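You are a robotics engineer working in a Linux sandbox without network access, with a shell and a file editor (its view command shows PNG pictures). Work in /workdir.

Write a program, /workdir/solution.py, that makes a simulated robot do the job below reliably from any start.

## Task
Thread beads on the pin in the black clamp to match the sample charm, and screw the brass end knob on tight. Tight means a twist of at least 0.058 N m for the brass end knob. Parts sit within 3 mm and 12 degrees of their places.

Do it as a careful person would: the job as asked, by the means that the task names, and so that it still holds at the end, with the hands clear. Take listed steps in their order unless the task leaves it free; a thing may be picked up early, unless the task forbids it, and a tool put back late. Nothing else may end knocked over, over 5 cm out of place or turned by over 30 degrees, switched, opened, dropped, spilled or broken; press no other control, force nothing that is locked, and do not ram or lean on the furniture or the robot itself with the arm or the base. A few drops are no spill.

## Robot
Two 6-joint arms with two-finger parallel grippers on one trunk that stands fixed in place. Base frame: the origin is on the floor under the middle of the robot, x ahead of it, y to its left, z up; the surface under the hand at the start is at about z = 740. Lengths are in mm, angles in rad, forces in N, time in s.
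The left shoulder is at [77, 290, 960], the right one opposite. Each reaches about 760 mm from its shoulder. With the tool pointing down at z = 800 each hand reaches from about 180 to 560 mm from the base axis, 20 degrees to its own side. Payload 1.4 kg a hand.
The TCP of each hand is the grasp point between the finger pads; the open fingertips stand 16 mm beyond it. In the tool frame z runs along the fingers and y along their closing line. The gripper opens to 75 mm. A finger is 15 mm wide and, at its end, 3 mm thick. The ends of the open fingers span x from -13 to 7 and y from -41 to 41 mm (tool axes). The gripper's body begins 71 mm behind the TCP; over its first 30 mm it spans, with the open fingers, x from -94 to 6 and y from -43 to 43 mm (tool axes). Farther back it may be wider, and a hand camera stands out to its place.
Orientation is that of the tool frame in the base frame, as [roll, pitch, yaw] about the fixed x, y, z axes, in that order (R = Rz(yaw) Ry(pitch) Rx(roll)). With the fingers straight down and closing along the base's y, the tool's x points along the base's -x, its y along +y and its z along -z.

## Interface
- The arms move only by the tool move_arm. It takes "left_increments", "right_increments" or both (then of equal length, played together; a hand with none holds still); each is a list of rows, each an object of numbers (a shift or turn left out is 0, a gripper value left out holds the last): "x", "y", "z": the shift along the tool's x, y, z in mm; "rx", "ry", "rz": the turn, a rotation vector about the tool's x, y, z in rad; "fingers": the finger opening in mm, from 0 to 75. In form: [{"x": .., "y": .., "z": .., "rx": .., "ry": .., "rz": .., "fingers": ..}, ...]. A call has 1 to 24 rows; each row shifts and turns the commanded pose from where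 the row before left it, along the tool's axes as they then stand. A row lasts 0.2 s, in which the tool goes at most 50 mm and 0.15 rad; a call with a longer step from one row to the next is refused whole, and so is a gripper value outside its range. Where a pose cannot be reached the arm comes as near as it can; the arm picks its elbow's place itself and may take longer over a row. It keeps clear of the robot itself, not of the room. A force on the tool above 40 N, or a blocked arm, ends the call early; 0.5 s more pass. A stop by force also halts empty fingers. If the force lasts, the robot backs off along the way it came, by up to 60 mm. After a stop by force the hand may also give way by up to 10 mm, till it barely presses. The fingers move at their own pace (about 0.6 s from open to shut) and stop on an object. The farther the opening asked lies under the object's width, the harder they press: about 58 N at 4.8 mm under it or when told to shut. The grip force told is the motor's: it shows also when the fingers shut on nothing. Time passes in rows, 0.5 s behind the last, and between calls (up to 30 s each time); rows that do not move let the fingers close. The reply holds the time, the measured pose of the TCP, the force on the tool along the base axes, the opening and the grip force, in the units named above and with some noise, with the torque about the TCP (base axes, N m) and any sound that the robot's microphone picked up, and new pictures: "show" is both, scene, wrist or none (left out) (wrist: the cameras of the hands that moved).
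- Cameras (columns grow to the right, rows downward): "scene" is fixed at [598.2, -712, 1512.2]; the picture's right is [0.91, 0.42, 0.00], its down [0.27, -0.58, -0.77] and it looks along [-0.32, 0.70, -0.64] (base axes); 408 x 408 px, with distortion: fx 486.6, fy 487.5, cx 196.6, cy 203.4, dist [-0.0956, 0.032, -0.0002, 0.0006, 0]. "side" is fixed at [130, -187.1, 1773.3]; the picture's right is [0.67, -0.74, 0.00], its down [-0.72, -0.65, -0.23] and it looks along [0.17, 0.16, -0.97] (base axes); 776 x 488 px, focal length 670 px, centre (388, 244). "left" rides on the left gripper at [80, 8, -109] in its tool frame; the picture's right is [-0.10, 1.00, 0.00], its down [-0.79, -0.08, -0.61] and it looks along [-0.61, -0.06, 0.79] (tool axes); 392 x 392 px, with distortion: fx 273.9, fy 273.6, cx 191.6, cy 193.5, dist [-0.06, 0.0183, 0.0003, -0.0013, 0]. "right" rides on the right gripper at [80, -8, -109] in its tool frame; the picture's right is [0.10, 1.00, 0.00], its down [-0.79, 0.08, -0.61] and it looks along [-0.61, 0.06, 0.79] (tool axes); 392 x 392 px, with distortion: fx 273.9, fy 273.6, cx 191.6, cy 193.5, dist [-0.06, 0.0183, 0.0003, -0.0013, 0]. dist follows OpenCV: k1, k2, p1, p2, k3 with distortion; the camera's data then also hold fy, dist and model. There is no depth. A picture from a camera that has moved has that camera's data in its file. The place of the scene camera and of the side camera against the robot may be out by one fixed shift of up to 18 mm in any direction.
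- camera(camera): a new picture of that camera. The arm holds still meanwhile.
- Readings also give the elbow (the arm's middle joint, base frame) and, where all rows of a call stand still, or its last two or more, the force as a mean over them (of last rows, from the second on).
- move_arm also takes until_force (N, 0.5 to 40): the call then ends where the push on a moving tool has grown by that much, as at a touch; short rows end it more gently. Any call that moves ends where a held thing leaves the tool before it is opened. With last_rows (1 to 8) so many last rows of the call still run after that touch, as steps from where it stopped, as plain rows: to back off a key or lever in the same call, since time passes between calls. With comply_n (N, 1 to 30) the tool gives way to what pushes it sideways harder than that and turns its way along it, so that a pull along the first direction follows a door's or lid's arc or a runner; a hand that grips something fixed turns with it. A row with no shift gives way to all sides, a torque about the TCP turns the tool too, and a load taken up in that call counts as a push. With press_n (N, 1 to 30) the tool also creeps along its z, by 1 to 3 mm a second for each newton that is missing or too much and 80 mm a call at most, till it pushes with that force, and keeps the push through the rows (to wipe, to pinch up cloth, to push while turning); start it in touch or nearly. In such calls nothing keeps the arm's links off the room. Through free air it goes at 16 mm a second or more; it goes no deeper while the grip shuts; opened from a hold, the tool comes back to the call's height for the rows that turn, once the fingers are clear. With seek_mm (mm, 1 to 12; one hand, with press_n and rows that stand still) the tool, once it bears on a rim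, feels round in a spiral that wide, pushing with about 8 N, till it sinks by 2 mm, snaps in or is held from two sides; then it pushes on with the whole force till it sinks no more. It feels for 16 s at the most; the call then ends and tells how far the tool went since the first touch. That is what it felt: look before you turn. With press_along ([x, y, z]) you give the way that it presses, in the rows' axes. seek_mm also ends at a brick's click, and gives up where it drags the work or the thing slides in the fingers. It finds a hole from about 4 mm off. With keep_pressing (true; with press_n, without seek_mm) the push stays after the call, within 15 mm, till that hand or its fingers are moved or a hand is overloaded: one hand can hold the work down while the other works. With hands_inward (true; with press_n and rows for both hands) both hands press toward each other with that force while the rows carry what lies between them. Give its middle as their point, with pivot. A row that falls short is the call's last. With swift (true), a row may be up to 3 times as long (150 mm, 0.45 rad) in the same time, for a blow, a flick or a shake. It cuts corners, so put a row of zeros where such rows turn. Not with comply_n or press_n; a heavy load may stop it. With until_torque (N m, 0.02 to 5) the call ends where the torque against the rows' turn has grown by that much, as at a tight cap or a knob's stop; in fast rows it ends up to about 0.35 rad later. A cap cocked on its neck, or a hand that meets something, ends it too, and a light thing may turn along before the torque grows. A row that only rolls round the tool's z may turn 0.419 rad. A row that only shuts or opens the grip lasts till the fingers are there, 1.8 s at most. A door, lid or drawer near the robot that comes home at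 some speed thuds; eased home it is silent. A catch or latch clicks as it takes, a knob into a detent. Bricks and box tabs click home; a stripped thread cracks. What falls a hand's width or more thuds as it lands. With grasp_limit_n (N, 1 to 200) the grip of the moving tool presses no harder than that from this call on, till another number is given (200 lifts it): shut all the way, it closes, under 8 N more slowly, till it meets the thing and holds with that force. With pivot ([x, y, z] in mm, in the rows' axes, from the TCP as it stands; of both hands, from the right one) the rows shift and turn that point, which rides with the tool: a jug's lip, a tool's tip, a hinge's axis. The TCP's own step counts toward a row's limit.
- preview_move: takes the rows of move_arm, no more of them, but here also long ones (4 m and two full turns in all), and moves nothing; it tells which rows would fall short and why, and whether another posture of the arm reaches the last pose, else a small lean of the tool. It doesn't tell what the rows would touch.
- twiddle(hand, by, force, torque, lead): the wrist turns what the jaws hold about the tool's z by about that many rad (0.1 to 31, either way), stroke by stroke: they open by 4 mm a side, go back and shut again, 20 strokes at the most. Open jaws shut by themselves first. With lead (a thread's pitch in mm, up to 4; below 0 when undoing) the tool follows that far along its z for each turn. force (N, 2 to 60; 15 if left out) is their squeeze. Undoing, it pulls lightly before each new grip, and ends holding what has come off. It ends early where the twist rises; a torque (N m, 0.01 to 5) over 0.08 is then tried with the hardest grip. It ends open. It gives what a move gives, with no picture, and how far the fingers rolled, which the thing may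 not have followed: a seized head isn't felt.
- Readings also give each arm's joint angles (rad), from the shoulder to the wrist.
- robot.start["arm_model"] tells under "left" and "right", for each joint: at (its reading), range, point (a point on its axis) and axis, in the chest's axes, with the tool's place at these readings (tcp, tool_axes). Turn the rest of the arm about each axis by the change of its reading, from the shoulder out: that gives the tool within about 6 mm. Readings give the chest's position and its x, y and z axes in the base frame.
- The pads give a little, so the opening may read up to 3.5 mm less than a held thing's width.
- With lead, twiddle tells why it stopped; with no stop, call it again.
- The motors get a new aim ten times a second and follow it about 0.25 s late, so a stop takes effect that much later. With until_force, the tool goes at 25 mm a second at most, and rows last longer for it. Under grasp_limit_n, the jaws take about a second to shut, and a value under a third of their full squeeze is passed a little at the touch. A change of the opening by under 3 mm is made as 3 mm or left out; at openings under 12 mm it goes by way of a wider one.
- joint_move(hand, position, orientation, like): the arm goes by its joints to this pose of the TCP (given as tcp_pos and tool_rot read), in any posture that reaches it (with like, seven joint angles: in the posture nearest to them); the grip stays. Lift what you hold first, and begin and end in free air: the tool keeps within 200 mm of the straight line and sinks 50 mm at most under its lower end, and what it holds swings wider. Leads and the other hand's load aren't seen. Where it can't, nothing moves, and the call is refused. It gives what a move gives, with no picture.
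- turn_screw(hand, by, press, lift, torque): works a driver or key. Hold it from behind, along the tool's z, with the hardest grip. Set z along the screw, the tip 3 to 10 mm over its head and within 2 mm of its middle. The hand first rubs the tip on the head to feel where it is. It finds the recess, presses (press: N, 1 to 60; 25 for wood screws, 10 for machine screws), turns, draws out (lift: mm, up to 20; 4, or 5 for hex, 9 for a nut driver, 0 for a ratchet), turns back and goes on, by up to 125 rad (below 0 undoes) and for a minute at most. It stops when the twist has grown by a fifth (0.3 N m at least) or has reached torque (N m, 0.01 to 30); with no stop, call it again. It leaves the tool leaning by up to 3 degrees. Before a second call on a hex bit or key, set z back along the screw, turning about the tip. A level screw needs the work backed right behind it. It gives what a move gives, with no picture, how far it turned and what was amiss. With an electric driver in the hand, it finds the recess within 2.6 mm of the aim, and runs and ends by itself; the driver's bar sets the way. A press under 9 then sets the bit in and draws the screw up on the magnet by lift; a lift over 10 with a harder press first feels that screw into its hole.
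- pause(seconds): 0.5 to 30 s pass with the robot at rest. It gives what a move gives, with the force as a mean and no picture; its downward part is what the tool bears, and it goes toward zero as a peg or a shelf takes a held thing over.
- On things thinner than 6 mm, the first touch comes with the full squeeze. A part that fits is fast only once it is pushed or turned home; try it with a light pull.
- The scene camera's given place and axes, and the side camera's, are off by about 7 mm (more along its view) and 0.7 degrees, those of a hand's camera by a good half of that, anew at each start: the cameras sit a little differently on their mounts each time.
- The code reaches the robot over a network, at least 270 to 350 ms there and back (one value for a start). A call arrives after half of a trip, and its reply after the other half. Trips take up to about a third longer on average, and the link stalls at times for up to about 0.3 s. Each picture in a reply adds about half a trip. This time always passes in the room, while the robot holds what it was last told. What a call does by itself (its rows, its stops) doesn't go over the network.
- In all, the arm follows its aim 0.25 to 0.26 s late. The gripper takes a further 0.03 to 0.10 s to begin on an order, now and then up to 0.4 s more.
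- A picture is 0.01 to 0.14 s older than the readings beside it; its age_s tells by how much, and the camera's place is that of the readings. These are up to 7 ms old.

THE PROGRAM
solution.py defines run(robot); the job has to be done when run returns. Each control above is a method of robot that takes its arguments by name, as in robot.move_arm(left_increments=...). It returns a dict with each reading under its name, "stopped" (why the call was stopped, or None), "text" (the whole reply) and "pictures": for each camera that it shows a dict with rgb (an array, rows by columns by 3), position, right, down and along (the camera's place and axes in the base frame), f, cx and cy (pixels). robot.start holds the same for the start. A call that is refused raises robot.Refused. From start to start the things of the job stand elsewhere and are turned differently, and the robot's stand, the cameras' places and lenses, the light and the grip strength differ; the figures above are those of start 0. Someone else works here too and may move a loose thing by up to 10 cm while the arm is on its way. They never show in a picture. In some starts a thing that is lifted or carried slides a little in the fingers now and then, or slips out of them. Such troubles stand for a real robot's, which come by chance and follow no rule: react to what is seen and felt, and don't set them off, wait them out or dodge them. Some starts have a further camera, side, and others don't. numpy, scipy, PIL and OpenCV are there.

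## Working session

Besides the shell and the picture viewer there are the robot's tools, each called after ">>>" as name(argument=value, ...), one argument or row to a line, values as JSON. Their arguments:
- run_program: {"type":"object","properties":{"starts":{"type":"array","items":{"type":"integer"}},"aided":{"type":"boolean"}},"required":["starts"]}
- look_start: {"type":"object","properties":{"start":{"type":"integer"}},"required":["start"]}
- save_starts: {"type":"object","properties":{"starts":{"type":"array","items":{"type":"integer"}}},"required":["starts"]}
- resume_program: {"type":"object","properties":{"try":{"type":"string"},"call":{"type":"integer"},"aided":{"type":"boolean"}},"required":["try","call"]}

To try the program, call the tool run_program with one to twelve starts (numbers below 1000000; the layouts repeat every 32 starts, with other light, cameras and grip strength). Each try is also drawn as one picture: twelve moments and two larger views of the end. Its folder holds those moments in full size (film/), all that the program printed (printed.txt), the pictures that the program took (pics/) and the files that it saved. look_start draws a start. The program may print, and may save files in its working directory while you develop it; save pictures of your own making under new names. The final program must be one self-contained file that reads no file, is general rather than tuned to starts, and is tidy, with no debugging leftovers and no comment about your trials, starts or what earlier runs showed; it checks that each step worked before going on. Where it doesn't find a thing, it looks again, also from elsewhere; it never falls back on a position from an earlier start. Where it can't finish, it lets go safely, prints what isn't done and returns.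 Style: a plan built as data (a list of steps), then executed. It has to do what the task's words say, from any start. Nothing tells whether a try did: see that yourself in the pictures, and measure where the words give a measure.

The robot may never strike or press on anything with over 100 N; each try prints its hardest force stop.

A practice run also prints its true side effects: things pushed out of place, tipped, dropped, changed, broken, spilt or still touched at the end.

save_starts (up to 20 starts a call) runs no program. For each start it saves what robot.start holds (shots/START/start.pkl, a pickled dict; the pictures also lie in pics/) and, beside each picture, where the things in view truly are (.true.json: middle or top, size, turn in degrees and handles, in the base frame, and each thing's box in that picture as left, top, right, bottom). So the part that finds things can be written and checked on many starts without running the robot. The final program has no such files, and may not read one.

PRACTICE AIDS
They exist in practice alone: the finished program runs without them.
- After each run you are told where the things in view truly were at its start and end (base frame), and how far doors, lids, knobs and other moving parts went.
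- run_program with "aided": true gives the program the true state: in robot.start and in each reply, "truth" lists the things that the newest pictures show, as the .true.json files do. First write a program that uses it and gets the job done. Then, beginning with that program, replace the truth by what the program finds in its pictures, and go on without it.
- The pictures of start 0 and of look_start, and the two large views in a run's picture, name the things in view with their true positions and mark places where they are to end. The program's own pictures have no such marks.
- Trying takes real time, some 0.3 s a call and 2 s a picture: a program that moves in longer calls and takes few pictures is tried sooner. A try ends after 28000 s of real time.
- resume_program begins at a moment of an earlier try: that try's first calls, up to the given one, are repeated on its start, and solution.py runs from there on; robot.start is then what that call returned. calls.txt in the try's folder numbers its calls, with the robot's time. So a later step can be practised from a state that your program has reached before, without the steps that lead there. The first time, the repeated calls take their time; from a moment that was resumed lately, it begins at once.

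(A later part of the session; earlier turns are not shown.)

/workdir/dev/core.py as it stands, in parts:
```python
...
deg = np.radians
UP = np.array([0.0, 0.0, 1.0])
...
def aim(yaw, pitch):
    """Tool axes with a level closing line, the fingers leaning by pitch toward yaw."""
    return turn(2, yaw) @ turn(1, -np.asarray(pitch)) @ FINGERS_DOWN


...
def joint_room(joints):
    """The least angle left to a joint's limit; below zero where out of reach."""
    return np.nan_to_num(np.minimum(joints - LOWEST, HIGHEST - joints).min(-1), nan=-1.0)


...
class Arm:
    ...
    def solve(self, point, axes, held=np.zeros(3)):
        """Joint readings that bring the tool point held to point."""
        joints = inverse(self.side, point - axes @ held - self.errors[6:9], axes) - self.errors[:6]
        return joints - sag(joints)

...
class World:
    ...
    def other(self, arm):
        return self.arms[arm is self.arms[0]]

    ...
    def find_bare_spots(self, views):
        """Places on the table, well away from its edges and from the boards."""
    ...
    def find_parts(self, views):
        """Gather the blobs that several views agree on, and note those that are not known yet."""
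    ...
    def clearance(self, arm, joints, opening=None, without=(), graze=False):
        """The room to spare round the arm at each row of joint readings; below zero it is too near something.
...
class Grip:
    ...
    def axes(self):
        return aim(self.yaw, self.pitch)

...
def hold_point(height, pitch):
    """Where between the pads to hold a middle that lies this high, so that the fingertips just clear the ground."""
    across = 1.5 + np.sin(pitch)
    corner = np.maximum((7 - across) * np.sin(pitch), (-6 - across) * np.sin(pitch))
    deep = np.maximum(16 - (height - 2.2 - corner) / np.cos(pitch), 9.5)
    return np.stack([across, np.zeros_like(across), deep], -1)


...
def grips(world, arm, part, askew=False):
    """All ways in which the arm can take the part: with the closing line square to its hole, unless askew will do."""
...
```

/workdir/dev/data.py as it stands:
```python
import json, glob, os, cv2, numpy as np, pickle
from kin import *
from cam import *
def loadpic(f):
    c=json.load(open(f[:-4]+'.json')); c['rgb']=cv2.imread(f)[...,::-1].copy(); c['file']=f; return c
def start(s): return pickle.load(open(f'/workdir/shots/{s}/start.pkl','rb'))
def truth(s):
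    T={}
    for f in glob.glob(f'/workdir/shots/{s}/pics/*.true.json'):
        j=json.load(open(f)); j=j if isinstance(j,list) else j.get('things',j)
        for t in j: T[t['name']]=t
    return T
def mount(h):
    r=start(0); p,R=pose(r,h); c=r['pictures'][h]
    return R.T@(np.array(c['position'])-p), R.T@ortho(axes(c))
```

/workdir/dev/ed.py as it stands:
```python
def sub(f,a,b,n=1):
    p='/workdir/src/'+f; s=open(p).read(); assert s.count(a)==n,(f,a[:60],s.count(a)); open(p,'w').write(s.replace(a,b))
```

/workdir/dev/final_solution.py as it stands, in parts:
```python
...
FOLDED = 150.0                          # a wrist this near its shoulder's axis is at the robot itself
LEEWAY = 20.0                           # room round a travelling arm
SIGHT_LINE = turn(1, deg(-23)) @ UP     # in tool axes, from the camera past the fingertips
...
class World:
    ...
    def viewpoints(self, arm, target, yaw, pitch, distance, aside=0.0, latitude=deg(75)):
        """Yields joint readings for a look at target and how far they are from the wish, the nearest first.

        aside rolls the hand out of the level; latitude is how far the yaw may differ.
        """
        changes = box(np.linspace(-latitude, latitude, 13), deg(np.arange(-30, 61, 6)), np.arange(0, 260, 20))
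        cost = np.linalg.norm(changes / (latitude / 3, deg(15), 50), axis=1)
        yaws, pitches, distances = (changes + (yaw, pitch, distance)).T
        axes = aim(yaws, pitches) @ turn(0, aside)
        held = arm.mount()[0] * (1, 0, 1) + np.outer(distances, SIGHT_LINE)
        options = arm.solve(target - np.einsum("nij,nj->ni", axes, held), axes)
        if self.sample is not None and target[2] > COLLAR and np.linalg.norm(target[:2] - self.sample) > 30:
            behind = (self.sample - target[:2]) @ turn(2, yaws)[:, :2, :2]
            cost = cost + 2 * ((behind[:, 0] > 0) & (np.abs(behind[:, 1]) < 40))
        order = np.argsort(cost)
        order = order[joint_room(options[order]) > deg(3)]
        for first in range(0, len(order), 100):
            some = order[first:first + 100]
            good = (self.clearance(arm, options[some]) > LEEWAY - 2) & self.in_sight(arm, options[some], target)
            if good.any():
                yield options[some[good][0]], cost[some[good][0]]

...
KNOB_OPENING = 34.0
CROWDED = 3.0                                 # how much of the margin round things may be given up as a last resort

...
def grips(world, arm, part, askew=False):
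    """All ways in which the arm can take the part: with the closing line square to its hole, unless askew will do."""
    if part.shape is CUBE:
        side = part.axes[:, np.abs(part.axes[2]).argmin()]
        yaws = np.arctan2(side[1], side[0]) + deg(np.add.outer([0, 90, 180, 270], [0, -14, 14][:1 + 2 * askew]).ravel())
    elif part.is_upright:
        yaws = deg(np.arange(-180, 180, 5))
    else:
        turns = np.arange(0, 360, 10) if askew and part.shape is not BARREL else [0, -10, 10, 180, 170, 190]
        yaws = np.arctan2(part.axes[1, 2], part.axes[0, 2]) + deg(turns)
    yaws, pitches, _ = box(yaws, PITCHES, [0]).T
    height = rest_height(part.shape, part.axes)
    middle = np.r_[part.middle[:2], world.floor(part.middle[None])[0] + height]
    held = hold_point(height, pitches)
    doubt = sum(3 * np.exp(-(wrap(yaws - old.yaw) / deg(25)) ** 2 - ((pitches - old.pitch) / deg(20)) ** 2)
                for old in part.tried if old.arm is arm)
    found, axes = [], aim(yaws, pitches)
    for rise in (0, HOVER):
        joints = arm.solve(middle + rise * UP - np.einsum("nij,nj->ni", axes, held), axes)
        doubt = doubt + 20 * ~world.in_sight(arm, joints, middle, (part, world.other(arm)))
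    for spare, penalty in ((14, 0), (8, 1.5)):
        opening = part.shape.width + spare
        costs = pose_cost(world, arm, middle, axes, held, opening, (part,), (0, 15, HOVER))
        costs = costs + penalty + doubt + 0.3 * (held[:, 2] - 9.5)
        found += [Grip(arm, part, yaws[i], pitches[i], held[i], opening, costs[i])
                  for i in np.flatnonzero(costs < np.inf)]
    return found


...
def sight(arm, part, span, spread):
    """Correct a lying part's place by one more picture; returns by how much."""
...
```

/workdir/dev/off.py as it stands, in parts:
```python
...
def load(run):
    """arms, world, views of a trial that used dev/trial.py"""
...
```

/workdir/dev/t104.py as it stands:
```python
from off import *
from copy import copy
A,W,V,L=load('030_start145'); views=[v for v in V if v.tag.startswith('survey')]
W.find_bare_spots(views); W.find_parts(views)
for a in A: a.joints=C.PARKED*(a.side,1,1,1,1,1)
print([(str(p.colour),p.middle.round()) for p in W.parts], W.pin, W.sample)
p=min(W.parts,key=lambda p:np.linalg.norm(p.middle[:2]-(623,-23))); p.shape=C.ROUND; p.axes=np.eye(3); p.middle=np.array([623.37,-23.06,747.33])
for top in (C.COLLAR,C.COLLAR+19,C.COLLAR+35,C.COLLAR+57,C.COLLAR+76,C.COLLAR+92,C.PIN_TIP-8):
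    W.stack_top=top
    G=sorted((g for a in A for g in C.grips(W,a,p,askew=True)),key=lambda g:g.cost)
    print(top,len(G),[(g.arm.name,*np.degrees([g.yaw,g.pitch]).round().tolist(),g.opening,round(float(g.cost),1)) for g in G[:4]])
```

```bash
cd /workdir; cat src/h_hand.py; cat src/a_head.py
```

```text
# ---------------------------------------------------------------- handling a part

LIGHT, FIRM = 20.0, 40.0    # squeezes
GAP = 9.0                   # between the pin's tip and a part that is being lined up
CLEAR = 0.4                 # an outline that shows less clearly than this is not there
say = print


def shares(yaw, *allowed):
    """The matrix that maps an error to its share of what is allowed along yaw, across it and upward."""
    return turn(2, yaw).T / np.array(allowed)[:, None]


def lowest_fingertip(arm):
    place, axes = arm.pose()
    return place[2] + (np.vstack(hand_pieces(round(arm.opening))[:2]) @ axes[2]).min()


def identify(world, part, views):
    """Learn a lying part's shape, axes and place from pictures of it, leaving out those that disagree."""
    spots = {view: colour_spot(view, part.colour, part.middle, 14) for view in views}
    views = [view for view in views if spots[view][1] > 0.05]
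    while len(views) >= 2:
        shape, axes, places = recognise(views, [moved_to(view, part.middle, spots[view][0]) for view in views],
                                        part.colour, BEAD_SHAPES + (KNOB,) * (part.colour == "gold"))
        clear = np.median([clearness(view, shape, place, axes, part.colour) for view, place in zip(views, places)])
        height = world.floor(part.middle[None])[0] + rest_height(shape, axes)
        middle, misses = meet(views, places, np.r_[part.middle[:2], height], (10, 10, 0.5))
        say("identify", views[0].arm.name, part.colour, shape.name, middle, "tilt %.0f clear %.2f" % (np.degrees(np.arccos(axes[2, 2])), clear), misses)
        if clear > CLEAR and misses.max() < 3 + 0.5 * len(views):
            part.shape, part.axes, part.middle = shape, axes, middle
            return
        del views[misses.argmax()]
    raise Missing(f"the {part.colour} part is no longer where it was")


def sight(arm, part, span, spread):
    """Correct a lying part's place by one more picture; returns by how much."""
    view = arm.look()
    pixel, fill = colour_spot(view, part.colour, part.middle, span)
    places = [place_in(view, part.shape, start, part.axes, reach, part.colour)[0]
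              for start, reach in ((moved_to(view, part.middle, pixel), 5), (part.middle, 9))]
    scores = [clearness(view, part.shape, place, part.axes, part.colour) for place in places]
    if fill < 0.1 and max(scores) < CLEAR:
        raise Missing(f"the {part.colour} part is no longer where it was")
    before, part.middle = part.middle, meet([view], [places[np.argmax(scores)]], part.middle, spread)[0]
    say(" sight", part.middle - before, "fill %.2f clear" % fill, np.array(scores))
    return np.linalg.norm(part.middle - before)


def touch_down(arm, middle, held):
    """Lower the tool point held toward middle till the hand, or what it holds, bears on the ground."""
    for rise in (4, -3, -8):
        arm.settle(middle + rise * UP - 5 * arm.sinking_way(held) * (1, 1, 0), held, (1.5, 1.5, 2.5), tries=4)
        if not arm.sink(11, held):
            return
    raise Trouble("the fingers find no ground")


def centre_on(grip, lowest):
    """Bring the open fingers' middle onto the part, which lies between them already, but not below lowest."""
    arm, part = grip.arm, grip.part
    for _ in range(4):
        goal = np.r_[part.middle[:2], max(part.middle[2], lowest)]
        arm.settle(goal, grip.held, shares(grip.yaw, 1.3, 0.3, 1.1), tries=12)
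        sight(arm, part, 4, (1, 1, 2))
        miss = shares(grip.yaw, 2, 0.5, 2.5) @ (part.middle - arm.point(grip.held))
        say(" at", miss * (2, 0.5, 2.5))
        if np.abs(miss).max() < 1:
            return
    if (np.abs(miss) > (1.7, 4, 1.7)).any():
        raise Trouble(f"the fingers do not get round the {part.colour} part")


def squared(axes):
    """A cube's axes in the tool frame once the pads lie flat on it."""
    normal = axes[:, np.abs(axes[1]).argmax()]
    return Rotation.from_rotvec(np.cross(normal, (0, np.sign(normal[1]), 0))).as_matrix() @ axes


def grasp(grip):
    """From over the part: bring the fingers round it and shut them."""
    arm, part = grip.arm, grip.part
    if sight(arm, part, 14, (4, 4, 1.5)) > 7:
        raise Trouble(f"the {part.colour} part has been moved, and may have rolled over")
    for rise in (18, 7):
        arm.line(part.middle + rise * UP, grip.axes, grip.held, step=8)
        sight(arm, part, 6, (2, 2, 0.7))
    touch_down(arm, part.middle, grip.held)
    height = lowest_fingertip(arm) + rest_height(part.shape, part.axes)
    say(" touch %.1f" % (height - part.middle[2]), turn(2, grip.yaw).T @ (arm.point(grip.held) - part.middle), arm.reading("mean force"))
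    if abs(height - part.middle[2]) < 12:
        part.middle = np.r_[part.middle[:2], height]
        sight(arm, part, 12, (2.5, 2.5, 1.2))
    if abs(height - part.middle[2]) > 4:
        raise Trouble("the fingers bear on something")
    centre_on(grip, height - 0.8)
    place, axes = arm.pose()
    grip.held, grip.part_axes = (part.middle - place) @ axes * (1, 0, 1), axes.T @ part.axes
    if part.shape is CUBE:
        grip.part_axes = squared(grip.part_axes)
    width = arm.fingers(0, FIRM if part.shape is KNOB else (LIGHT + FIRM) / 2)
    say(" width", width, arm.reading("grasp_force"))
    if abs(width - part.shape.width + 0.8) > 2.5:
        raise Trouble(f"the fingers did not close on the {part.colour} part as they should")


def check_hold(grip, view, is_new=False):
    """See how the part sits between the fingers; returns its place. Except in a new hold, a slide must show clearly."""
    part, (place, axes) = grip.part, grip.arm.pose(view.joints)
    if grip.arm.reading("width") < part.shape.width - 4:
        raise Trouble(f"the {part.colour} part has slipped from the fingers")
    middle = place + axes @ grip.held
    (seen, fault), (slid, slid_fault) = (place_in(view, part.shape, middle, axes @ grip.part_axes, span, part.colour)
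                                         for span in (0, 10))
    seen = slid if slid_fault < (fault if is_new else min(fault - 0.08, 0.6 * fault)) else seen
    say(" hold", grip.held, (seen - middle) @ axes, "fault %.2f %.2f" % (fault, slid_fault))
    grip.held = (seen - place) @ axes
    return seen


class Lineup:
    """One hand holds a part over the pin; its own camera shows the error across, the other hand's the error along."""

    def __init__(self, world, grip, yaw):
        self.world, self.grip, self.yaw, self.arm = world, grip, yaw, grip.arm
        self.watcher = world.other(grip.arm)
        self.leeway = 0.55 if grip.part.shape is KNOB else 0.9      # half of what the hole forgives
        level = aim(yaw, grip.pitch)
        self.axes = along(level @ grip.part_axes[:, 2]).T @ level
        self.tip = self.watched_tip = np.r_[world.pin, PIN_TIP]     # as each of the two arms reckons

    def stand_off(self):
        """Hold the part well over the tip, and forget what was measured."""
        self.tip = self.watched_tip = np.r_[self.world.pin, PIN_TIP]
        start = self.arm.point(self.grip.mouth)
        if start[2] < PIN_TIP + GAP:
            self.arm.line(np.r_[start[:2], PIN_TIP + 2 * GAP], self.axes, self.grip.mouth, step=8)
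        self.arm.line(self.tip + 2 * GAP * UP, self.axes, self.grip.mouth, step=8)
        self.arm.settle(self.tip + 2 * GAP * UP, self.grip.mouth, (3, 3, 3))

    def watch_from(self, angle):
        self.watcher.follow(self.world.route_to_view(self.watcher, self.tip + 10 * UP, self.yaw + self.arm.side * angle,
                                                     deg(40), 170, latitude=deg(18)))

    def tip_in(self, view, tip, covered):
        """The tip's place in a picture; of a tip that may be covered by so many mm, only the place sideways."""
        foot = np.r_[tip[:2], tip[2] + self.world.stack_top - PIN_TIP]
        if covered is not None and tip[2] - covered < foot[2] + 3:
            return tip
        seen, clarity = pin_tip_in(view, tip - (covered or 0) * UP, foot, 12 if covered is None else 5)
        say("  pin", view.arm.name, seen - tip, "clarity %.2f" % clarity)
        if covered is None:
            return seen
        across = unit(np.cross(seen - view.camera()[0], UP))
        return tip + across * (across @ (seen - tip)) if clarity > 0.3 else tip

    def measure(self, covered=None):
        """Learn from both hands' pictures where the tip is for the holding arm; returns whether they were clear."""
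        grip = self.grip
        own, side = self.arm.look(), self.watcher.look()
        middle = check_hold(grip, own)
        tip, self.watched_tip = self.tip_in(own, self.tip, covered), self.tip_in(side, self.watched_tip, covered)
        way = unit((tip - own.camera()[0]) * (1, 1, covered is None))
        shift, (place, axes) = self.watched_tip - tip, self.arm.pose(own.joints)
        near = hand_pieces(round(self.arm.opening))[int(axes[:, 1] @ (side.camera()[0] - middle) > 0)]
        hidden = np.zeros(side.light.shape, np.uint8)
        fill_hull(hidden, side.project(place + shift + near @ axes.T), 1)
        (far, high), score = seen_aside(side, grip.part, middle + shift, axes @ grip.part_axes, way, grown(hidden, 2),
                                        4.0 if covered else 1.5)
        self.tip = tip - far * way - high * UP
        say(" measure far %.2f high %.2f score %.2f" % (far, high, score), "tip", self.tip, "miss", self.miss())
        return score > 0.33

    def miss(self):
        """From where the mouth would get by sinking to the tip: along the yaw, across it; and the gap."""
        gap = self.arm.point(self.grip.mouth)[2] - self.tip[2]
        landing = self.arm.point(self.grip.mouth) + gap * self.arm.sinking_way(self.grip.mouth)
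        return np.r_[(self.tip - landing) @ turn(2, self.yaw)[:, :2], gap]

    def line_up(self, offset):
        """Bring the mouth to where sinking takes it onto the tip, but for an offset along and across the yaw.

        Returns whether it got near enough there to try.
        """
        arm, grip = self.arm, self.grip
        if not self.measure():
            return False
        for _ in range(6):
            way = arm.sinking_way(grip.mouth)
            slant = np.eye(3) + np.outer(way * (1, 1, 0), UP)
            arm.settle(self.tip + turn(2, self.yaw)[:, :2] @ offset - GAP * way, grip.mouth,
                       shares(self.yaw, 0.4, 0.25, 2.5) @ slant, tries=16)
            if not self.measure(covered=0):
                return False
            if np.hypot(*(self.miss()[:2] + offset)) < self.leeway:
                break
        return np.hypot(*(self.miss()[:2] + offset)) < 3 * self.leeway

    def enter(self, depth):
        """Sink onto the pin; returns whether the tip is now in the hole, which it enters by depth."""
        self.arm.sink(self.miss()[2] + depth + 1, self.grip.mouth)
        say(" DOWN %.1f" % -self.miss()[2], self.arm.reading("mean force"))
        if self.grip.part.shape is not KNOB:
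            return -self.miss()[2] > 0.65 * depth and self.is_caught()
        self.measure(covered=max(-self.miss()[2], 0) + 3)
        offset = (self.tip - self.arm.point(self.grip.mouth)) @ turn(2, self.yaw)
        say(" SUNK", offset)
        return (0.65 * depth < offset[2] < depth + 4 and np.hypot(*offset[:2]) < 4) or self.draws_pin()

    def is_caught(self):
        """Whether the pin stays in the middle of a bead that is nudged aside; one that only looks in line does not."""
        arm, mouth = self.arm, self.grip.mouth
        start, across = arm.point(mouth), unit(np.cross(self.tip - arm.camera()[0], UP))
        arm.settle(start + 5 * across, mouth, shares(self.yaw, 2, 0.8, 2), tries=3)
        view = arm.look()
        apart = across @ (check_hold(self.grip, view) - self.tip_in(view, self.tip, 3 - self.miss()[2]))
        say(" NUDGED %.1f apart %.1f" % (across @ (arm.point(mouth) - start), apart), arm.reading("mean force"))
        arm.settle(start, mouth, (1.5, 1.5, 2), tries=3)
        return abs(apart) < 3

    def draws_pin(self):
        """Whether the beads follow a small lift, as they do once the knob's thread has caught; if so, lower them."""
        arm, mouth = self.arm, self.grip.mouth
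        before, start = self.watcher.look(), arm.point(mouth)
        arm.settle(start + 6 * UP, mouth, (2, 2, 1))
        rise = rise_between(before, self.watcher.look(), self.watched_tip + (self.world.stack_top - 25 - PIN_TIP) * UP)
        say(" LIFT %.1f rise %.1f" % (arm.point(mouth)[2] - start[2], rise))
        if arm.point(mouth)[2] - start[2] - rise > 2.5:
            return False
        arm.settle(start + 2 * UP, mouth, (1.5, 1.5, 1))
        arm.sink(4, mouth)
        return True


# ---------------------------------------------------------------- screwing

BEARING_DOWN = deg([0, 0.4, 0.2, 0, 0, 0])      # so that the knob never draws the pin out of its clamp


def swing(stroke, middle, held, start, end, bias=0.0):
    """Turn the hand from one yaw to another about the upright through middle."""
    yaws = np.linspace(start, end, int(abs(end - start) / deg(7)) + 2)[1:]
    stroke.arm.follow(stroke.arm.solve(middle, aim(yaws, stroke.pitch), held), bias=bias)


def swing_back(stroke, knob, rise):
    """Take the open fingers back to the stroke's start, and measure the knob on the pin from both its ends."""
    views = [stroke.arm.look()]
    swing(stroke, knob.middle + rise * UP, KNOB_HOLD, stroke.end, stroke.start)
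    views.append(stroke.arm.look())
    pixels, fills = zip(*(colour_spot(view, knob.colour, knob.middle, 14) for view in views))
    if min(fills) < 0.2:
        raise Trouble("the knob is not on the pin")
    places = [place_in(view, KNOB, moved_to(view, knob.middle, pixel), knob.axes, 5, knob.colour)[0]
              for view, pixel in zip(views, pixels)]
    knob.middle = meet(views, places, knob.middle, (6, 6, 1))[0]
    say(" knob", knob.middle)


def read_twist(arm, count):
    """The torque on the hand about the upright, as a mean of several readings."""
    twists = [arm.reading("wrist_torque")[2]]
    for _ in range(count - 1):
        arm.send([{}])
        twists.append(arm.reading("wrist_torque")[2])
    say("  twists", twists)
    return np.mean(twists)


def idle_twist(stroke, knob):
    """The twist that the arm's own friction shows at the end of a stroke with open fingers."""
    swing(stroke, knob.middle, KNOB_HOLD, stroke.start, stroke.end, BEARING_DOWN)
    return read_twist(stroke.arm, 12)


def turn_knob(stroke, knob, squeeze):
    """With the open fingers round the knob: shut them, turn it and let go; returns the twist read at the end."""
    arm = stroke.arm
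    arm.settle(knob.middle, KNOB_HOLD, shares(stroke.start, 2.5, 1.8, 2))
    place, axes = arm.pose()
    held = (knob.middle - place) @ axes * (1, 0, 1)
    say(" regrip", turn(2, stroke.start).T @ (knob.middle - arm.point(KNOB_HOLD)))
    width = arm.fingers(0, squeeze)
    if abs(width - KNOB.width) > 2.5:
        raise Trouble("the fingers did not close on the knob as they should")
    swing(stroke, arm.point(held), held, stroke.start, stroke.end, BEARING_DOWN)
    twist = read_twist(arm, 4)
    say(" STROKE w %.1f %.1f f %.1f" % (width, arm.reading("width"), arm.reading("grasp_force")), "twist", arm.reading("wrist_torque"), "lag", np.degrees(arm.command - arm.joints), arm.point(held) - knob.middle, arm.reading("mean force"), arm.reply.get("sound"))
    arm.fingers(KNOB_OPENING)
    return twist
"""Thread beads on the clamped pin to match the sample charm and screw the end knob on tight.

Lengths are in mm, angles in rad, forces in N. Poses are true poses in the base frame:
each arm's readings are corrected by errors that it learns from its own camera.
"""
import itertools
from collections.abc import Callable
from contextlib import suppress
from copy import copy
from dataclasses import dataclass, field, replace
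from functools import cached_property, lru_cache

import cv2
import numpy as np
from scipy.ndimage import map_coordinates
from scipy.optimize import least_squares
from scipy.spatial import ConvexHull
from scipy.spatial.transform import Rotation

deg = np.radians
UP = np.array([0.0, 0.0, 1.0])


class Trouble(Exception):
    """A step could not be done, or its check failed."""


class NoWay(Trouble):
    """An arm has no clear way to where it is wanted, and has not moved."""


class Missing(Trouble):
    """A part is not where it was seen."""
```

```bash
cd /workdir/dev; cat > t108.py <<'EOF'
from off import *
from core import *
A,W,V,L=load('030_start145'); views=[v for v in V if v.tag.startswith('survey')]
W.find_parts(views)
for a in A: a.joints=C.PARKED*(a.side,1,1,1,1,1)
p=min(W.parts,key=lambda p:np.linalg.norm(p.middle[:2]-(623,-23))); p.shape=C.ROUND; p.axes=np.eye(3); p.middle=np.array([623.37,-23.06,749.5])
print([(str(q.colour),q.middle.round()) for q in W.parts], W.pin, W.sample)
for a in A:
    yaws=deg(np.arange(-80,-35,2.)) if a.name=='left' else deg(np.arange(45,90,2.))
    for pitch in deg(np.arange(34,53,2)):
        held=hold_point(9.5,np.array(pitch)); axes=aim(yaws,pitch); s=''
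        st=np.array([a.solve(p.middle+r*UP-axes@held,axes) for r in (0,15,35)]); lim=joint_room(st).min(0); out=[]
        for i in range(len(yaws)):
            if lim[i]>0:
                room=[W.clearance(a,st[k,i:i+1],27,(p,W.other(a)),graze=True)[0] for k in range(3)]
                room2=[W.clearance(a,st[k,i:i+1],27,(p,W.other(a),'pin'),graze=True)[0] for k in range(3)]
                if min(room)>-7: out.append('%.0f:%.0f/%.1f(%.1f)'%(np.degrees(yaws[i]),np.degrees(lim[i]),min(room),min(room2)))
        print(a.name,' pitch %.0f'%np.degrees(pitch),*out)
    j=a.solve(p.middle,aim(deg(-54 if a.name=='left' else 68),deg(44)),hold_point(9.5,np.array(deg(44)))); print(np.degrees(j).round())
EOF
python t108.py; sed -n 1,150p ../src/b_geom.py
```

```text
[('teal', array([533., 112., 757.])), ('red', array([486., 113., 757.])), ('gold', array([455.,  22., 749.])), ('cream', array([623., -23., 750.])), ('blue', array([507., 223., 749.])), ('cream', array([421., -29., 749.])), ('red', array([660., -73., 749.])), ('blue', array([ 537., -171.,  757.])), ('teal', array([ 529., -279.,  749.])), ('gold', array([ 392., -235.,  749.])), ('cream', array([325.,  -6., 757.]))] [564. -29.] [727.  53.]
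left  pitch 34
left  pitch 36
left  pitch 38
left  pitch 40
left  pitch 42 -48:0/-5.4(2.4) -46:2/-6.7(1.8)
left  pitch 44 -54:3/-2.0(-0.4) -52:5/-3.1(-0.7) -50:7/-4.2(-1.0) -48:9/-5.4(-1.6) -46:10/-6.7(-2.2)
left  pitch 46 -60:2/-4.7(-4.7) -58:5/-4.5(-4.5) -56:8/-4.5(-4.5) -54:10/-4.6(-4.6) -52:12/-4.8(-4.8) -50:14/-5.2(-5.2) -48:15/-5.7(-5.7) -46:17/-6.7(-4.9)
left  pitch 48 -46:22/-6.7(-4.9)
left  pitch 50 -68:1/-6.7(-6.7) -66:6/-6.8(-6.8) -46:26/-6.7(-6.7)
left  pitch 52
[-25.  79. -55. -64. -22. -24.]
right  pitch 34
right  pitch 36
right  pitch 38 57:3/-7.0(3.9)
right  pitch 40 57:10/-7.0(3.7) 59:8/-5.7(4.9) 61:5/-4.5(6.0) 63:2/-3.3(5.6)
right  pitch 42 57:16/-7.0(3.4) 59:14/-5.7(4.6) 61:11/-4.5(5.3) 63:9/-3.3(4.3) 65:6/-2.2(3.3) 67:2/-1.2(2.3)
right  pitch 44 57:21/-7.0(3.2) 59:19/-5.7(4.4) 61:17/-4.5(3.9) 63:14/-3.3(1.4) 65:12/-2.2(1.4) 67:8/-1.2(1.6) 69:5/-0.2(2.3)
right  pitch 46 57:25/-7.0(1.6) 59:23/-5.7(1.7) 61:21/-4.5(1.7) 63:19/-3.3(-0.4) 65:16/-2.3(-2.3) 67:14/-1.8(-1.8) 69:10/-1.4(-1.4) 71:6/-1.2(-1.2) 73:2/-1.1(-1.1)
right  pitch 48 57:29/-7.0(-2.9) 59:27/-5.7(-2.8) 61:25/-4.5(-2.8) 63:23/-3.3(-3.0) 65:21/-5.6(-5.6) 67:18/-5.7(-5.7) 69:15/-5.3(-5.3) 71:11/-5.1(-5.1) 73:7/-5.0(-5.0) 75:2/-5.1(-5.1)
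right  pitch 50
right  pitch 52
[ 19.  76. -51. -58.  33.  37.]
# ---------------------------------------------------------------- the things of the job

TABLE = 740.0
BOARD = TABLE + 8           # top of a bead board
COLLAR = TABLE + 41.5       # where the first bead rests on the pin
PIN_TIP = TABLE + 160
SAMPLE_TOP = TABLE + 171
HOLE = 2.25                 # radius of a bead's hole
WORK_AREA = np.array([[130.0, -420.0], [740.0, 420.0]])


def ball(radius, low, high):
    heights = radius * np.sin(np.linspace(np.arcsin(low / radius), np.arcsin(high / radius), 13))
    return np.column_stack([np.sqrt(radius ** 2 - heights ** 2), heights])


@dataclass(frozen=True, eq=False)
class Shape:
    name: str
    width: float
    below: float                # from the middle down to the foot
    above: float
    profile: np.ndarray = None  # radius and height of a turned shape; None for the cube

    def reach(self, cosines):
        """How far a turned shape reaches from its middle in directions with these cosines to its axis."""
        known = np.sin(deg(np.arange(-90, 91, 2)))
        return np.interp(cosines, known, (np.column_stack([np.sqrt(1 - known ** 2), known]) @ self.profile.T).max(1))

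    @cached_property
    def corners(self):
        """Points whose hull is the upright shape."""
        if self.profile is None:
            signs = np.array(list(itertools.product((-1, 1), repeat=3)))
            return np.vstack([signs * (self.below - 1 + 0.9 * np.eye(3)[k]) for k in range(3)])
        return np.array([(r * np.cos(a), r * np.sin(a), z)
                         for r, z in self.profile for a in deg(np.arange(0, 360, 12))])


ROUND = Shape("round", 21, 9.5, 9.5, ball(10.35, -9.5, 9.5))
CUBE = Shape("cube", 16, 8, 8)
BARREL = Shape("barrel", 15, 11, 11, np.array([(7.2 - 2.3 * z * z, 10.8 * z) for z in np.linspace(-1, 1, 7)]))
KNOB = Shape("knob", 17, 8.3, 8.5, np.array([(3.6, -8.35), (5.5, -7.4), (7, -5.9), (8.2, -4), (8.6, -2.1), (8.6, 2.2),
                                             (8.2, 4), (7, 5.8), (5.2, 7.3), (3, 8.25), (0, 8.45)]))
BEAD_SHAPES = (ROUND, CUBE, BARREL)


# ---------------------------------------------------------------- the arms' geometry

SIDES = {"left": 1.0, "right": -1.0}
LINKS = (((0, 0, 0), 2), ((20, 0, 0), 1), ((0, 0, 264), 1), ((245, 0, 60), 1),
         ((0, 0, -74), 0), ((0, 0, 0), 2))     # offset to each joint, and its axis
WRIST_TO_TCP = np.array([44.0, 0.0, 166.3])
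FINGERS_DOWN = np.diag([-1.0, 1.0, -1.0])
LOWEST = np.array([-2.583, -1.536, -1.03, -3.107, -1.536, -2.059])
HIGHEST = np.array([2.583, 2.059, 1.483, -0.035, 1.536, 2.059])
BEAM_FRONT, BEAM_TOP = 160.0, 852.0             # the platform that carries the arms


def unit(vectors):
    return vectors / np.linalg.norm(vectors, axis=-1, keepdims=True)


def wrap(angle, period=2 * np.pi):
    return (angle + period / 2) % period - period / 2


def turn(axis, angle):
    """Rotation matrices about the x, y or z axis (0, 1, 2)."""
    matrix = np.zeros(np.shape(angle) + (3, 3))
    i, j = (axis + 1) % 3, (axis + 2) % 3
    matrix[..., axis, axis] = 1
    matrix[..., i, i] = matrix[..., j, j] = np.cos(angle)
    matrix[..., j, i] = np.sin(angle)
    matrix[..., i, j] = -np.sin(angle)
    return matrix


def aim(yaw, pitch):
    """Tool axes with a level closing line, the fingers leaning by pitch toward yaw."""
    return turn(2, yaw) @ turn(1, -np.asarray(pitch)) @ FINGERS_DOWN


def shoulder(side):
    return np.array([60.0, 300.0 * side, 960.0])


def chain(side, joints):
    """The places of the first five joints and of the motor that juts from the wrist, and the TCP's place and axes."""
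    place, axes, places = shoulder(side), np.eye(3), []
    for (offset, axis), angle in zip(LINKS, np.moveaxis(joints, -1, 0)):
        place = place + axes @ np.array(offset, float)
        places.append(place + (len(places) == 5) * 57 * axes[..., 0])
        axes = axes @ turn(axis, angle)
    axes = axes @ FINGERS_DOWN
    return places, place + axes @ WRIST_TO_TCP, axes


def forward(side, joints):
    return chain(side, joints)[1:]


def inverse(side, place, axes):
    """Joint angles for TCP poses; NaN where a pose is too far."""
    wrist = place - axes @ WRIST_TO_TCP - shoulder(side)
    swing = np.arctan2(wrist[..., 1], wrist[..., 0])
    rest = turn(2, -swing) @ axes @ FINGERS_DOWN
    nod = np.arctan2(rest[..., 0, 2], rest[..., 2, 2])
    out = np.hypot(wrist[..., 0], wrist[..., 1]) - 20 + 74 * np.sin(nod)
    up = wrist[..., 2] + 74 * np.cos(nod)
    upper, lower = 264.0, np.hypot(245, 60)
    cosine = (out ** 2 + up ** 2 - upper ** 2 - lower ** 2) / (2 * upper * lower)
    bend = np.arccos(np.where(np.abs(cosine) <= 1, cosine, np.nan))
    lean = np.arctan2(out, up) - np.arctan2(lower * np.sin(bend), upper + lower * np.cos(bend))
    elbow = bend - np.arctan2(245, 60)
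    return np.stack([swing, lean, elbow, nod - lean - elbow,
                     -np.arcsin(np.clip(rest[..., 1, 2], -1, 1)),
                     np.arctan2(rest[..., 1, 0], rest[..., 1, 1])], -1)


def sag(joints):
    """How much farther than their motors the arm's weight turns the links."""
    lean, elbow, nod, tilt = np.moveaxis(joints[..., 1:5], -1, 0)
    out = 0.264 * np.sin(lean) + 0.252 * np.cos(lean + elbow - 0.24) - 0.37
    none = np.zeros_like(out)
    droop = [none, 1.82 * out, none + 0.3, -0.86 * np.sin(lean + elbow + nod), -0.57 * np.sin(tilt), none]
    return deg(np.stack(droop, -1))


def joint_room(joints):
    """The least angle left to a joint's limit; below zero where out of reach."""
    return np.nan_to_num(np.minimum(joints - LOWEST, HIGHEST - joints).min(-1), nan=-1.0)


def box(xs, ys, zs):
    return np.array(list(itertools.product(xs, ys, zs)), float)


@lru_cache(None)
def hand_pieces(opening):
    """The hand as convex pieces, each given by its corners in tool axes; the fingers first."""
    tip = [(7, 3, 16), (-6, 3, 16), (7, 14, -30), (-55, 20, -30)]
    root = [(7, 14, -30), (-55, 20, -30), (7, 33, -60), (-96, 33, -50), (7, 33, -71), (-96, 33, -71)]
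    fingers = [np.array([(x, side * (opening / 2 + y), z) for x, thick, z in piece for y in (0, thick)])
               for piece in (tip, root) for side in (-1, 1)]
    return fingers + [box((-94, 7), (-45, 45), (-101, -58)),       # rails
                      box((-78, -10), (-33, 33), (-195, -101)),    # motor and wrist
                      box((-10, 102), (-22, 22), (-140, -102))]    # camera on its stick
```

```bash
cd /workdir; cat src/c_arm.py
```

```text
# ---------------------------------------------------------------- moving an arm

FRICTION = deg([0.33, 1.05, 1.05, 0.8, 0.8, 0.75])   # by this much a moving joint trails its aim
JERK = deg([0.08, 0.2, 0.5, 0.2, 0.2, 0.2])          # scatter of a joint's smallest steps
PLAY = deg([0.14, 0.05, 0.04, 0.03, 0.15, 0.10])     # slack between motor and link
PUSH = deg(2.4)                                       # a shoulder this far behind its aim is bearing on something
WIDE = 75.0


class Arm:
    """One arm, driven in joint space, with its friction fed forward."""

    def __init__(self, robot, name):
        self.robot, self.name, self.side = robot, name, SIDES[name]
        self.errors = np.zeros(15)   # joint offsets, base shift, camera turn, camera shift
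        self.table_tint = None
        self.opening = WIDE
        self.play = np.zeros(6)
        self.joints = self.command = self.read_joints(robot.start)
        self.reply = robot.start
        (place, axes), picture = forward(self.side, self.joints), robot.start["pictures"][name]
        self.camera_place, self.camera_axes = (picture["position"] - place) @ axes, axes.T @ picture_axes(picture)

    def read_joints(self, reply):
        axes = Rotation.from_euler("xyz", reply[f"{self.name}_tool_rot"]).as_matrix()
        return inverse(self.side, np.array(reply[f"{self.name}_tcp_pos"], float), axes)

    def reading(self, key):
        return self.reply[f"{self.name}_{key}"]

    def pose(self, joints=None):
        """The true TCP pose at these joint readings, or now."""
        joints = self.joints + self.play if joints is None else joints
        place, axes = forward(self.side, joints + sag(joints) + self.errors[:6])
        return place + self.errors[6:9], axes

    def point(self, held, joints=None):
        """Where a point given in tool axes truly is."""
        place, axes = self.pose(joints)
        return place + axes @ held

    def solve(self, point, axes, held=np.zeros(3)):
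        """Joint readings that bring the tool point held to point."""
        joints = inverse(self.side, point - axes @ held - self.errors[6:9], axes) - self.errors[:6]
        return joints - sag(joints)

    def mount(self):
        """The camera's true place and axes in the tool frame."""
        twist = Rotation.from_rotvec(self.errors[9:12] - deg([0.4, 0, 0])).as_matrix()
        return self.camera_place + self.errors[12:], self.camera_axes @ twist

    def camera(self, joints=None):
        place, axes = self.pose(joints)
        offset, twist = self.mount()
        return place + axes @ offset, axes @ twist

    def call(self, control, **arguments):
        try:
            return getattr(self.robot, control)(**arguments)
        except self.robot.Refused as refusal:
            raise Trouble(f"the {self.name} arm refused: {refusal}") from refusal

    def take(self, reply, via=None):
        """Note a reply's readings; via is a waypoint passed shortly before the end."""
        joints = self.read_joints(reply)
        for before, after in itertools.pairwise([self.joints, joints] if via is None else [self.joints, via, joints]):
            moved = np.sign(after - before) * np.maximum(np.abs(after - before) - deg(0.1), 0)
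            self.play = np.clip(self.play - moved, -PLAY, PLAY)
        self.joints, self.reply = joints, reply

    def jump(self, joints):
        """Go by the robot's own joint move. That also fixes its aim, from which our reckoning drifts over many rows."""
        place, axes = forward(self.side, joints)
        self.take(self.call("joint_move", hand=self.name, position=place.tolist(),
                            orientation=Rotation.from_matrix(axes).as_euler("xyz").tolist()))
        self.command = np.array(joints)

    def halt(self):
        """Make the aim the pose that the arm has got to."""
        self.take(self.call("pause", seconds=0.5))
        self.jump(self.joints)

    def rows(self, waypoints, step):
        """The rows that lead the aim through joint waypoints, at most step mm each."""
        rows = []
        for goal in waypoints:
            goal = np.clip(goal, LOWEST + 0.005, HIGHEST - 0.005)
            places, axes = forward(self.side, np.linspace(self.command, goal, 9))
            far = np.linalg.norm(np.diff(places, axis=0), axis=1).max() / step
            turned = Rotation.from_matrix(axes[:-1].swapaxes(1, 2) @ axes[1:]).magnitude().max() / 0.13
            count = max(1, int(np.ceil(8 * max(far, turned))))
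            places, axes = forward(self.side, np.linspace(self.command, goal, count + 1))
            for i in range(count):
                shift = (places[i + 1] - places[i]) @ axes[i]
                twist = Rotation.from_matrix(axes[i].T @ axes[i + 1]).as_rotvec()
                rows.append(dict(zip(("x", "y", "z", "rx", "ry", "rz"), [*shift.tolist(), *twist.tolist()])))
            self.command = goal
        return rows

    def send(self, rows, via=None, **options):
        for first in range(0, len(rows), 24):
            reply = self.call("move_arm", **{f"{self.name}_increments": rows[first:first + 24]}, **options)
            if reply["stopped"] or first + 24 >= len(rows):
                self.take(reply, via)
            if reply["stopped"]:
                self.jump(self.joints)
                raise Trouble(f"the {self.name} arm was stopped: {reply['stopped']}")
        if np.abs(self.command - self.joints).max() > deg(7):
            self.jump(self.joints)
            raise Trouble(f"the {self.name} arm did not get where it was sent")

    def follow(self, path, step=35.0, bias=0.0, lead=FRICTION, **options):
        """Run along joint waypoints, each joint led by its friction while it moves."""
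        path = np.vstack([self.joints, path])
        aims = []
        for start, goal in itertools.pairwise(path):
            ahead = lead * np.clip((goal - start) / deg(0.25), -1, 1) + bias
            aims.append(goal + ahead)
        rows = self.rows(aims, step) + [{}, {}]
        self.send(rows, via=path[-2] if len(path) > 3 else None, **options)

    def line(self, point, axes, held=np.zeros(3), step=20.0):
        """Carry the tool point held to point along a straight line."""
        start = self.point(held)
        count = int(np.linalg.norm(point - start) / step) + 1
        now = self.pose()[1]
        twist = Rotation.from_matrix(now.T @ axes).as_rotvec()
        shares = np.linspace(0, 1, count + 1)[1:, None]
        path = self.solve(start + shares * (point - start),
                          now @ Rotation.from_rotvec(shares * twist).as_matrix(), held)
        if joint_room(path).min() < 0:
            raise Trouble(f"the {self.name} arm cannot reach there")
        self.follow(path, step * 1.5)

    def slopes(self, held):
        """How the tool point held moves with each joint: 3 by 6, mm per rad."""
        return (self.point(held, self.joints + 1e-4 * np.eye(6)) - self.point(held, self.joints)).T / 1e-4

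    def settle(self, point, held=np.zeros(3), within=(1.0, 1.0, 1.0), tries=8):
        """Creep up to point by as few joints as will do, for a joint that sticks does not stray.

        within is the error allowed along x, y and z, or a matrix that maps an error to its share of what is allowed.
        """
        scale = np.diag(1 / np.array(within)) if np.ndim(within) == 1 else within
        last = np.zeros(6)
        for _ in range(tries):
            miss = scale @ (point - self.point(held))
            if np.linalg.norm(miss) < 1:
                return True
            step = fewest_joints(scale @ self.slopes(held), miss)
            way = np.sign(step)
            strain = np.where(way * last > 0, way * (self.command - self.joints), 0)
            goal = self.joints + step + way * np.clip(strain, 0.9 * FRICTION, 2.2 * FRICTION)
            self.send(self.rows(np.linspace(self.command, goal, 3)[1:], 20) + [{}, {}])
            last = way
        return np.linalg.norm(scale @ (point - self.point(held))) < 1

    def sink(self, depth, held):
        """Lower the tool point held by the shoulder alone, which leaves the other joints stuck where they are.

        It pushes with a few newtons at most; returns whether it got all the way.
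        """
        goal, lead = self.point(held)[2] - depth, FRICTION[1]
        for _ in range(5):
            start, height, slope = self.joints, self.point(held)[2], self.slopes(held)[2, 1]
            step = min((goal - height) / slope + lead, PUSH + deg(0.3))
            self.send(self.rows([start + step * np.eye(6)[1]], 5) + [{}, {}])
            lead, sunk = (self.command - self.joints)[1], height - self.point(held)[2]
            if height - sunk < goal + 1.2:
                return True
            skids = sunk < 0.6 and slope * (start - self.joints)[1] > 1.5
            if lead > PUSH or skids:
                break
        return False

    def sinking_way(self, held):
        """How the tool point held shifts for each mm that it sinks."""
        way = self.slopes(held)[:, 1]
        return -way / way[2]

    def fingers(self, opening, force=None):
        """Take the strain off the joints, then open or shut the grip; returns the opening that it gets to."""
        with suppress(Trouble):
            self.jump(self.joints)
        options = {} if force is None else {"grasp_limit_n": force}
        self.send(self.rows([self.joints], 30) + [{"fingers": opening}], **options)
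        self.opening = opening or self.reading("width")
        return self.reading("width")

    def look(self):
        """A picture from the hand's camera, whose place also tells the joint readings anew."""
        picture = self.robot.camera(camera=self.name)["pictures"][self.name]
        axes = picture_axes(picture) @ self.camera_axes.T
        self.joints = inverse(self.side, picture["position"] - axes @ self.camera_place, axes)
        return View(self, picture)


def picture_axes(picture):
    return Rotation.from_matrix(np.column_stack([picture[key] for key in ("right", "down", "along")])).as_matrix()


def fewest_joints(slopes, miss):
    """The joint step that best makes up miss, given each moving joint's jerk."""
    best, least = None, np.inf
    for count in (1, 2, 3):
        for chosen in map(list, itertools.combinations(range(6), count)):
            part = slopes[:, chosen]
            angles = np.linalg.solve(part.T @ part + np.eye(count) / deg(2.5) ** 2, part.T @ miss)
            cost = (np.sum((miss - part @ angles) ** 2) + np.sum((part * JERK[chosen]) ** 2) * 0.5
                    + np.sum((angles / deg(2.5)) ** 2))
            if cost < least:
                best, least = np.zeros(6), cost
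                best[chosen] = angles
    return best
```

```bash
cd /workdir/dev; python - <<'EOF'
from ed import sub
sub('g_plan.py', "        yaws = deg(np.arange(-180, 180, 5))\n", "        yaws = deg(np.arange(-180, 180, 2 if askew else 5))\n")
sub('g_plan.py', "CROWDED = 3.0 ", "CROWDED = 4.5 ")
sub('e_world.py', """        options = arm.solve(target - np.einsum("nij,nj->ni", axes, held), axes)
        if self.sample""", """        options = arm.solve(target - np.einsum("nij,nj->ni", axes, held), axes)
        cost = cost + 2 * (options[:, 2] < STRETCHED)
        if self.sample""")
sub('e_world.py', "LEEWAY = 20.0 ", "STRETCHED = deg(-50)                    # with a straighter elbow, the readings tell the camera's place less well\nLEEWAY = 20.0 ")
sub('h_hand.py', "    if sight(arm, part, 14, (4, 4, 1.5)) > 7:\n", "    if sight(arm, part, 14, (4, 4, 1.5)) > 7 and len(part.tried) < 3:\n")
EOF
python final.py; python unused.py final_solution.py; time python t104.py; cat final.py; cat dry.py
```

```text
2189 lines; longest 120 over 130: 0 over 120: 0
undefined set()
while: [1335, 1576, 863]
[('teal', array([533., 112., 757.])), ('red', array([486., 113., 757.])), ('gold', array([455.,  22., 749.])), ('cream', array([623., -22., 749.])), ('blue', array([507., 223., 749.])), ('cream', array([421., -29., 749.])), ('red', array([660., -73., 749.])), ('blue', array([ 537., -171.,  757.])), ('teal', array([ 529., -279.,  749.])), ('gold', array([ 392., -235.,  749.])), ('cream', array([325.,  -6., 757.]))] [564. -29.] [727.  53.]
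781.5 5 [('right', 68.0, 44.0, 29, 33.0), ('right', 66.0, 44.0, 29, 34.7), ('right', 64.0, 48.0, 29, 37.0), ('right', 64.0, 44.0, 29, 37.3)]
800.5 5 [('right', 68.0, 44.0, 29, 33.0), ('right', 66.0, 44.0, 29, 34.7), ('right', 64.0, 48.0, 29, 37.1), ('right', 64.0, 44.0, 29, 37.4)]
816.5 0 []
838.5 0 []
857.5 0 []
873.5 0 []
892.0 0 []
"""src -> solution.py without the log lines"""
import re,subprocess
subprocess.run('sh /workdir/dev/lint.sh',shell=True)
s=open('/workdir/dev/core.py').read()
s='\n'.join(l for l in s.split('\n') if not re.match(r'\s*say(\(| = )',l))
s=re.sub(r'\n{4,}','\n\n\n',s)
open('/workdir/dev/final_solution.py','w').write(s)
compile(s,'solution.py','exec')
print(len(s.split('\n')),'lines; longest',max(map(len,s.split('\n'))), 'over 130:',sum(len(l)>130 for l in s.split('\n')), 'over 120:',sum(len(l)>120 for l in s.split('\n')))
"""all planning of the job on a true layout, with ideal arms and no pictures"""
from t25 import *
from core import *
import sys, traceback
C.say=lambda *a: None
OUT=[]; DIST=[0]
def follow(self,path,*a,**k):
    path=np.vstack([self.joints,path]); assert joint_room(path).min()>-0.01, 'limit'
    self.joints=path[-1].copy(); DIST[0]+=1
def fingers(self,o,force=None):
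    self.opening=o or HELD[0]; self.reply=dict(self.reply); self.reply[self.name+'_width']=self.opening; return self.opening
class V:
    def __init__(s,a): s.arm=a
HELD=[20]
Arm.follow=follow; Arm.fingers=fingers; Arm.look=lambda s:V(s); Arm.jump=lambda s,j:None; Arm.halt=lambda s:None
def settle(s,point,held=np.zeros(3),*a,**k): s.line(point,s.pose()[1],held); return True
Arm.settle=settle
def identify_(world,part,views): part.shape,part.axes=part.true
def grasp_(grip):
    a,p=grip.arm,grip.part; a.line(p.middle,grip.axes,grip.held); grip.part_axes; HELD[0]=p.shape.width-.8; a.fingers(0)
    OUT.append('%s%.0f(%.1f)'%(a.name[0],np.degrees(grip.pitch),grip.cost)); LAST[0]=grip
def touch_(arm,middle,held):
    arm.line(middle,arm.pose()[1],held); g=LAST[0]; ax=arm.pose()[1]@g.part_axes; ax=ax*(1,-1,-1) if ax[2,2]<0 and g.part.shape is not KNOB else ax; t=np.degrees(np.arccos(min(ax[2,2],1)))
    if t<20: ax=turn(2,np.arctan2(ax[1,0],ax[0,0]))
    elif g.part.shape is BARREL: ax=along(unit(ax[:,2]*(1,1,0)))
    g.part.true=(g.part.shape,ax); OUT.append('>%s@%.0f,%.0f t%.0f'%(np.degrees(np.arcsin(-arm.pose()[1][2,0])).round().astype(int),*middle[:2],t))
LAST=[0]
C.identify=identify_; C.grasp=grasp_; C.touch_down=touch_; C.check_hold=lambda *a,**k:None; C.sight=lambda *a:None
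def line_up(s,o):
    r=s.tip-s.watcher.camera()[0]; s.arm.line(s.tip+GAP*UP,s.axes,s.grip.mouth)
    az=s.arm.side*np.degrees(wrap(np.arctan2(r[1],r[0])-s.yaw)); el=np.degrees(np.arcsin(-unit(r)[2])); d=np.linalg.norm(r)
    if not 115<az<155 or el>42 or d>300: OUT.append('[az%.0f el%.0f d%.0f]'%(az,el,d))
Lineup.line_up=lambda s,o:line_up(s,o) or True; Lineup.enter=lambda s,d:s.arm.line(s.tip-d*UP,s.axes,s.grip.mouth) or True
C.bare_pin=lambda *a:0; C.front_colours=lambda *a:np.ones(5); World.find_parts=lambda s,v:None
C.read_charm=lambda *a:[('red',ROUND),('cream',CUBE),('teal',BARREL),('gold',ROUND),('blue',CUBE),('cream',ROUND)]
def kop(s): s.look_round(np.r_[s.world.pin,902],deg([-30,30]),deg(30),200); return Part('gold',np.r_[s.world.pin,903],shape=KNOB,axes=np.eye(3))
Job.knob_on_pin=kop
C.swing_back=lambda st,k,rise:swing(st,k.middle+rise*UP,KNOB_HOLD,st.end,st.start)
C.turn_knob=lambda st,k,*a:swing(st,k.middle,KNOB_HOLD,st.start,st.end)
def screw(s):
    k=s.seat_knob(); st=s.surround(k); C.turn_knob(st,k); s.withdraw(st.arm)
Job.screw_on_knob=screw
for s in map(int,sys.argv[1:]):
    W,P=world(s)
    if W is None or any(n not in P for n in NEED): print(s,'unknown',W and [n for n in NEED if n not in P]); continue
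    J=Job(Fake(s)); J.arms=W.arms; J.world=W; rng=np.random.default_rng(s); OUT.clear(); t=time.process_time()
    for n,p in P.items():
        p.colour={'brass':'gold','yellow':'gold'}.get(p.colour,p.colour); p.yellowness=0.5 if 'knob' in n else 0.8
        ax=p.axes if p.tilt<10 else turn(2,rng.uniform(0,6.28))@turn(1,deg(p.tilt)); p.true=(p.shape,ax); p.shape=p.axes=None
    sp=box(np.arange(270,601,30),np.arange(-300,301,30),[TABLE]); rings=sp[:,None]+36*turn(2,deg(np.arange(0,360,30)))[:,:,0]
    W.bare_spots=sp[(W.floor(sp,35)==TABLE)&(sp[:,0]>W.pin[0]-165)&(abs(sp[:,1]-W.pin[1])<245),:2]
    try:
        J.read_sample(); plan=assembly(J)
        for st in plan:
            u=execute(J,[st]); OUT.append('|')
            if u: OUT.append('FAIL'); break
    except Exception: traceback.print_exc()
    print(s,W.pin.astype(int),' '.join(OUT),'%.0fs'%(time.process_time()-t),flush=True)
real	0m15.997s
user	0m13.256s
sys	0m2.705s
```

```bash
cd /workdir/dev; cat > t109.py <<'EOF'
from off import *
A,W,V,L=load('030_start145'); views=[v for v in V if v.tag.startswith('survey')]
W.find_bare_spots(views); W.find_parts(views)
for a in A: a.joints=C.PARKED*(a.side,1,1,1,1,1)
p=min(W.parts,key=lambda p:np.linalg.norm(p.middle[:2]-(623,-23))); p.shape=C.ROUND; p.axes=np.eye(3)
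for dx in (-6,-3,0,3,6):
  for dy in (-4,0,4):
    p.middle=np.array([623.37+dx,-23.06+dy,749.5])
    G=sorted((g for a in A for g in C.grips(W,a,p,askew=True)),key=lambda g:g.cost)
    print(dx,dy,len(G),[(g.arm.name,*np.degrees([g.yaw,g.pitch]).round().tolist(),g.opening,round(float(g.cost),1)) for g in G[:2]])
EOF
time python t109.py; python - <<'EOF'
import json,glob
for f in sorted(glob.glob('/workdir/shots/*/pics/*scene*.true.json'))[:0]: print(f)
EOF
ls /workdir/shots | tr '\n' ' '; ls /workdir/runs | grep -E "start(17|49|81|113|145)$"
```

```text
-6 -4 4 [('right', 74.0, 48.0, 29, 37.5), ('right', 76.0, 48.0, 29, 37.8)]
-6 0 0 []
-6 4 0 []
-3 -4 9 [('right', 70.0, 44.0, 29, 34.1), ('right', 68.0, 44.0, 29, 35.4)]
-3 0 3 [('right', 70.0, 44.0, 29, 37.7), ('right', 68.0, 44.0, 29, 39.9)]
-3 4 5 [('right', 74.0, 48.0, 29, 36.1), ('right', 72.0, 48.0, 29, 38.2)]
0 -4 11 [('right', 70.0, 44.0, 29, 10.0), ('right', 68.0, 44.0, 29, 30.3)]
0 0 5 [('right', 68.0, 44.0, 29, 33.0), ('right', 66.0, 44.0, 29, 34.7)]
0 4 14 [('right', 72.0, 48.0, 29, 34.5), ('right', 70.0, 48.0, 29, 34.6)]
3 -4 22 [('right', 66.0, 44.0, 29, 7.9), ('right', 68.0, 44.0, 29, 8.3)]
3 0 15 [('right', 68.0, 44.0, 29, 9.5), ('right', 66.0, 44.0, 29, 10.0)]
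3 4 20 [('right', 72.0, 48.0, 35, 32.1), ('right', 70.0, 48.0, 35, 32.4)]
6 -4 34 [('right', 62.0, 44.0, 29, 6.9), ('right', 66.0, 44.0, 35, 7.1)]
6 0 27 [('right', 66.0, 44.0, 29, 7.7), ('right', 64.0, 44.0, 29, 8.0)]
6 4 25 [('right', 64.0, 44.0, 29, 30.3), ('right', 68.0, 48.0, 35, 30.6)]
0 1 10 11 12 13 14 15 16 17 18 19 2 20 21 22 23 24 25 26 27 28 29 3 30 31 4 5 6 7 8 9 022_start17
023_start49
030_start145
real	0m28.229s
user	0m24.107s
sys	0m4.088s
```

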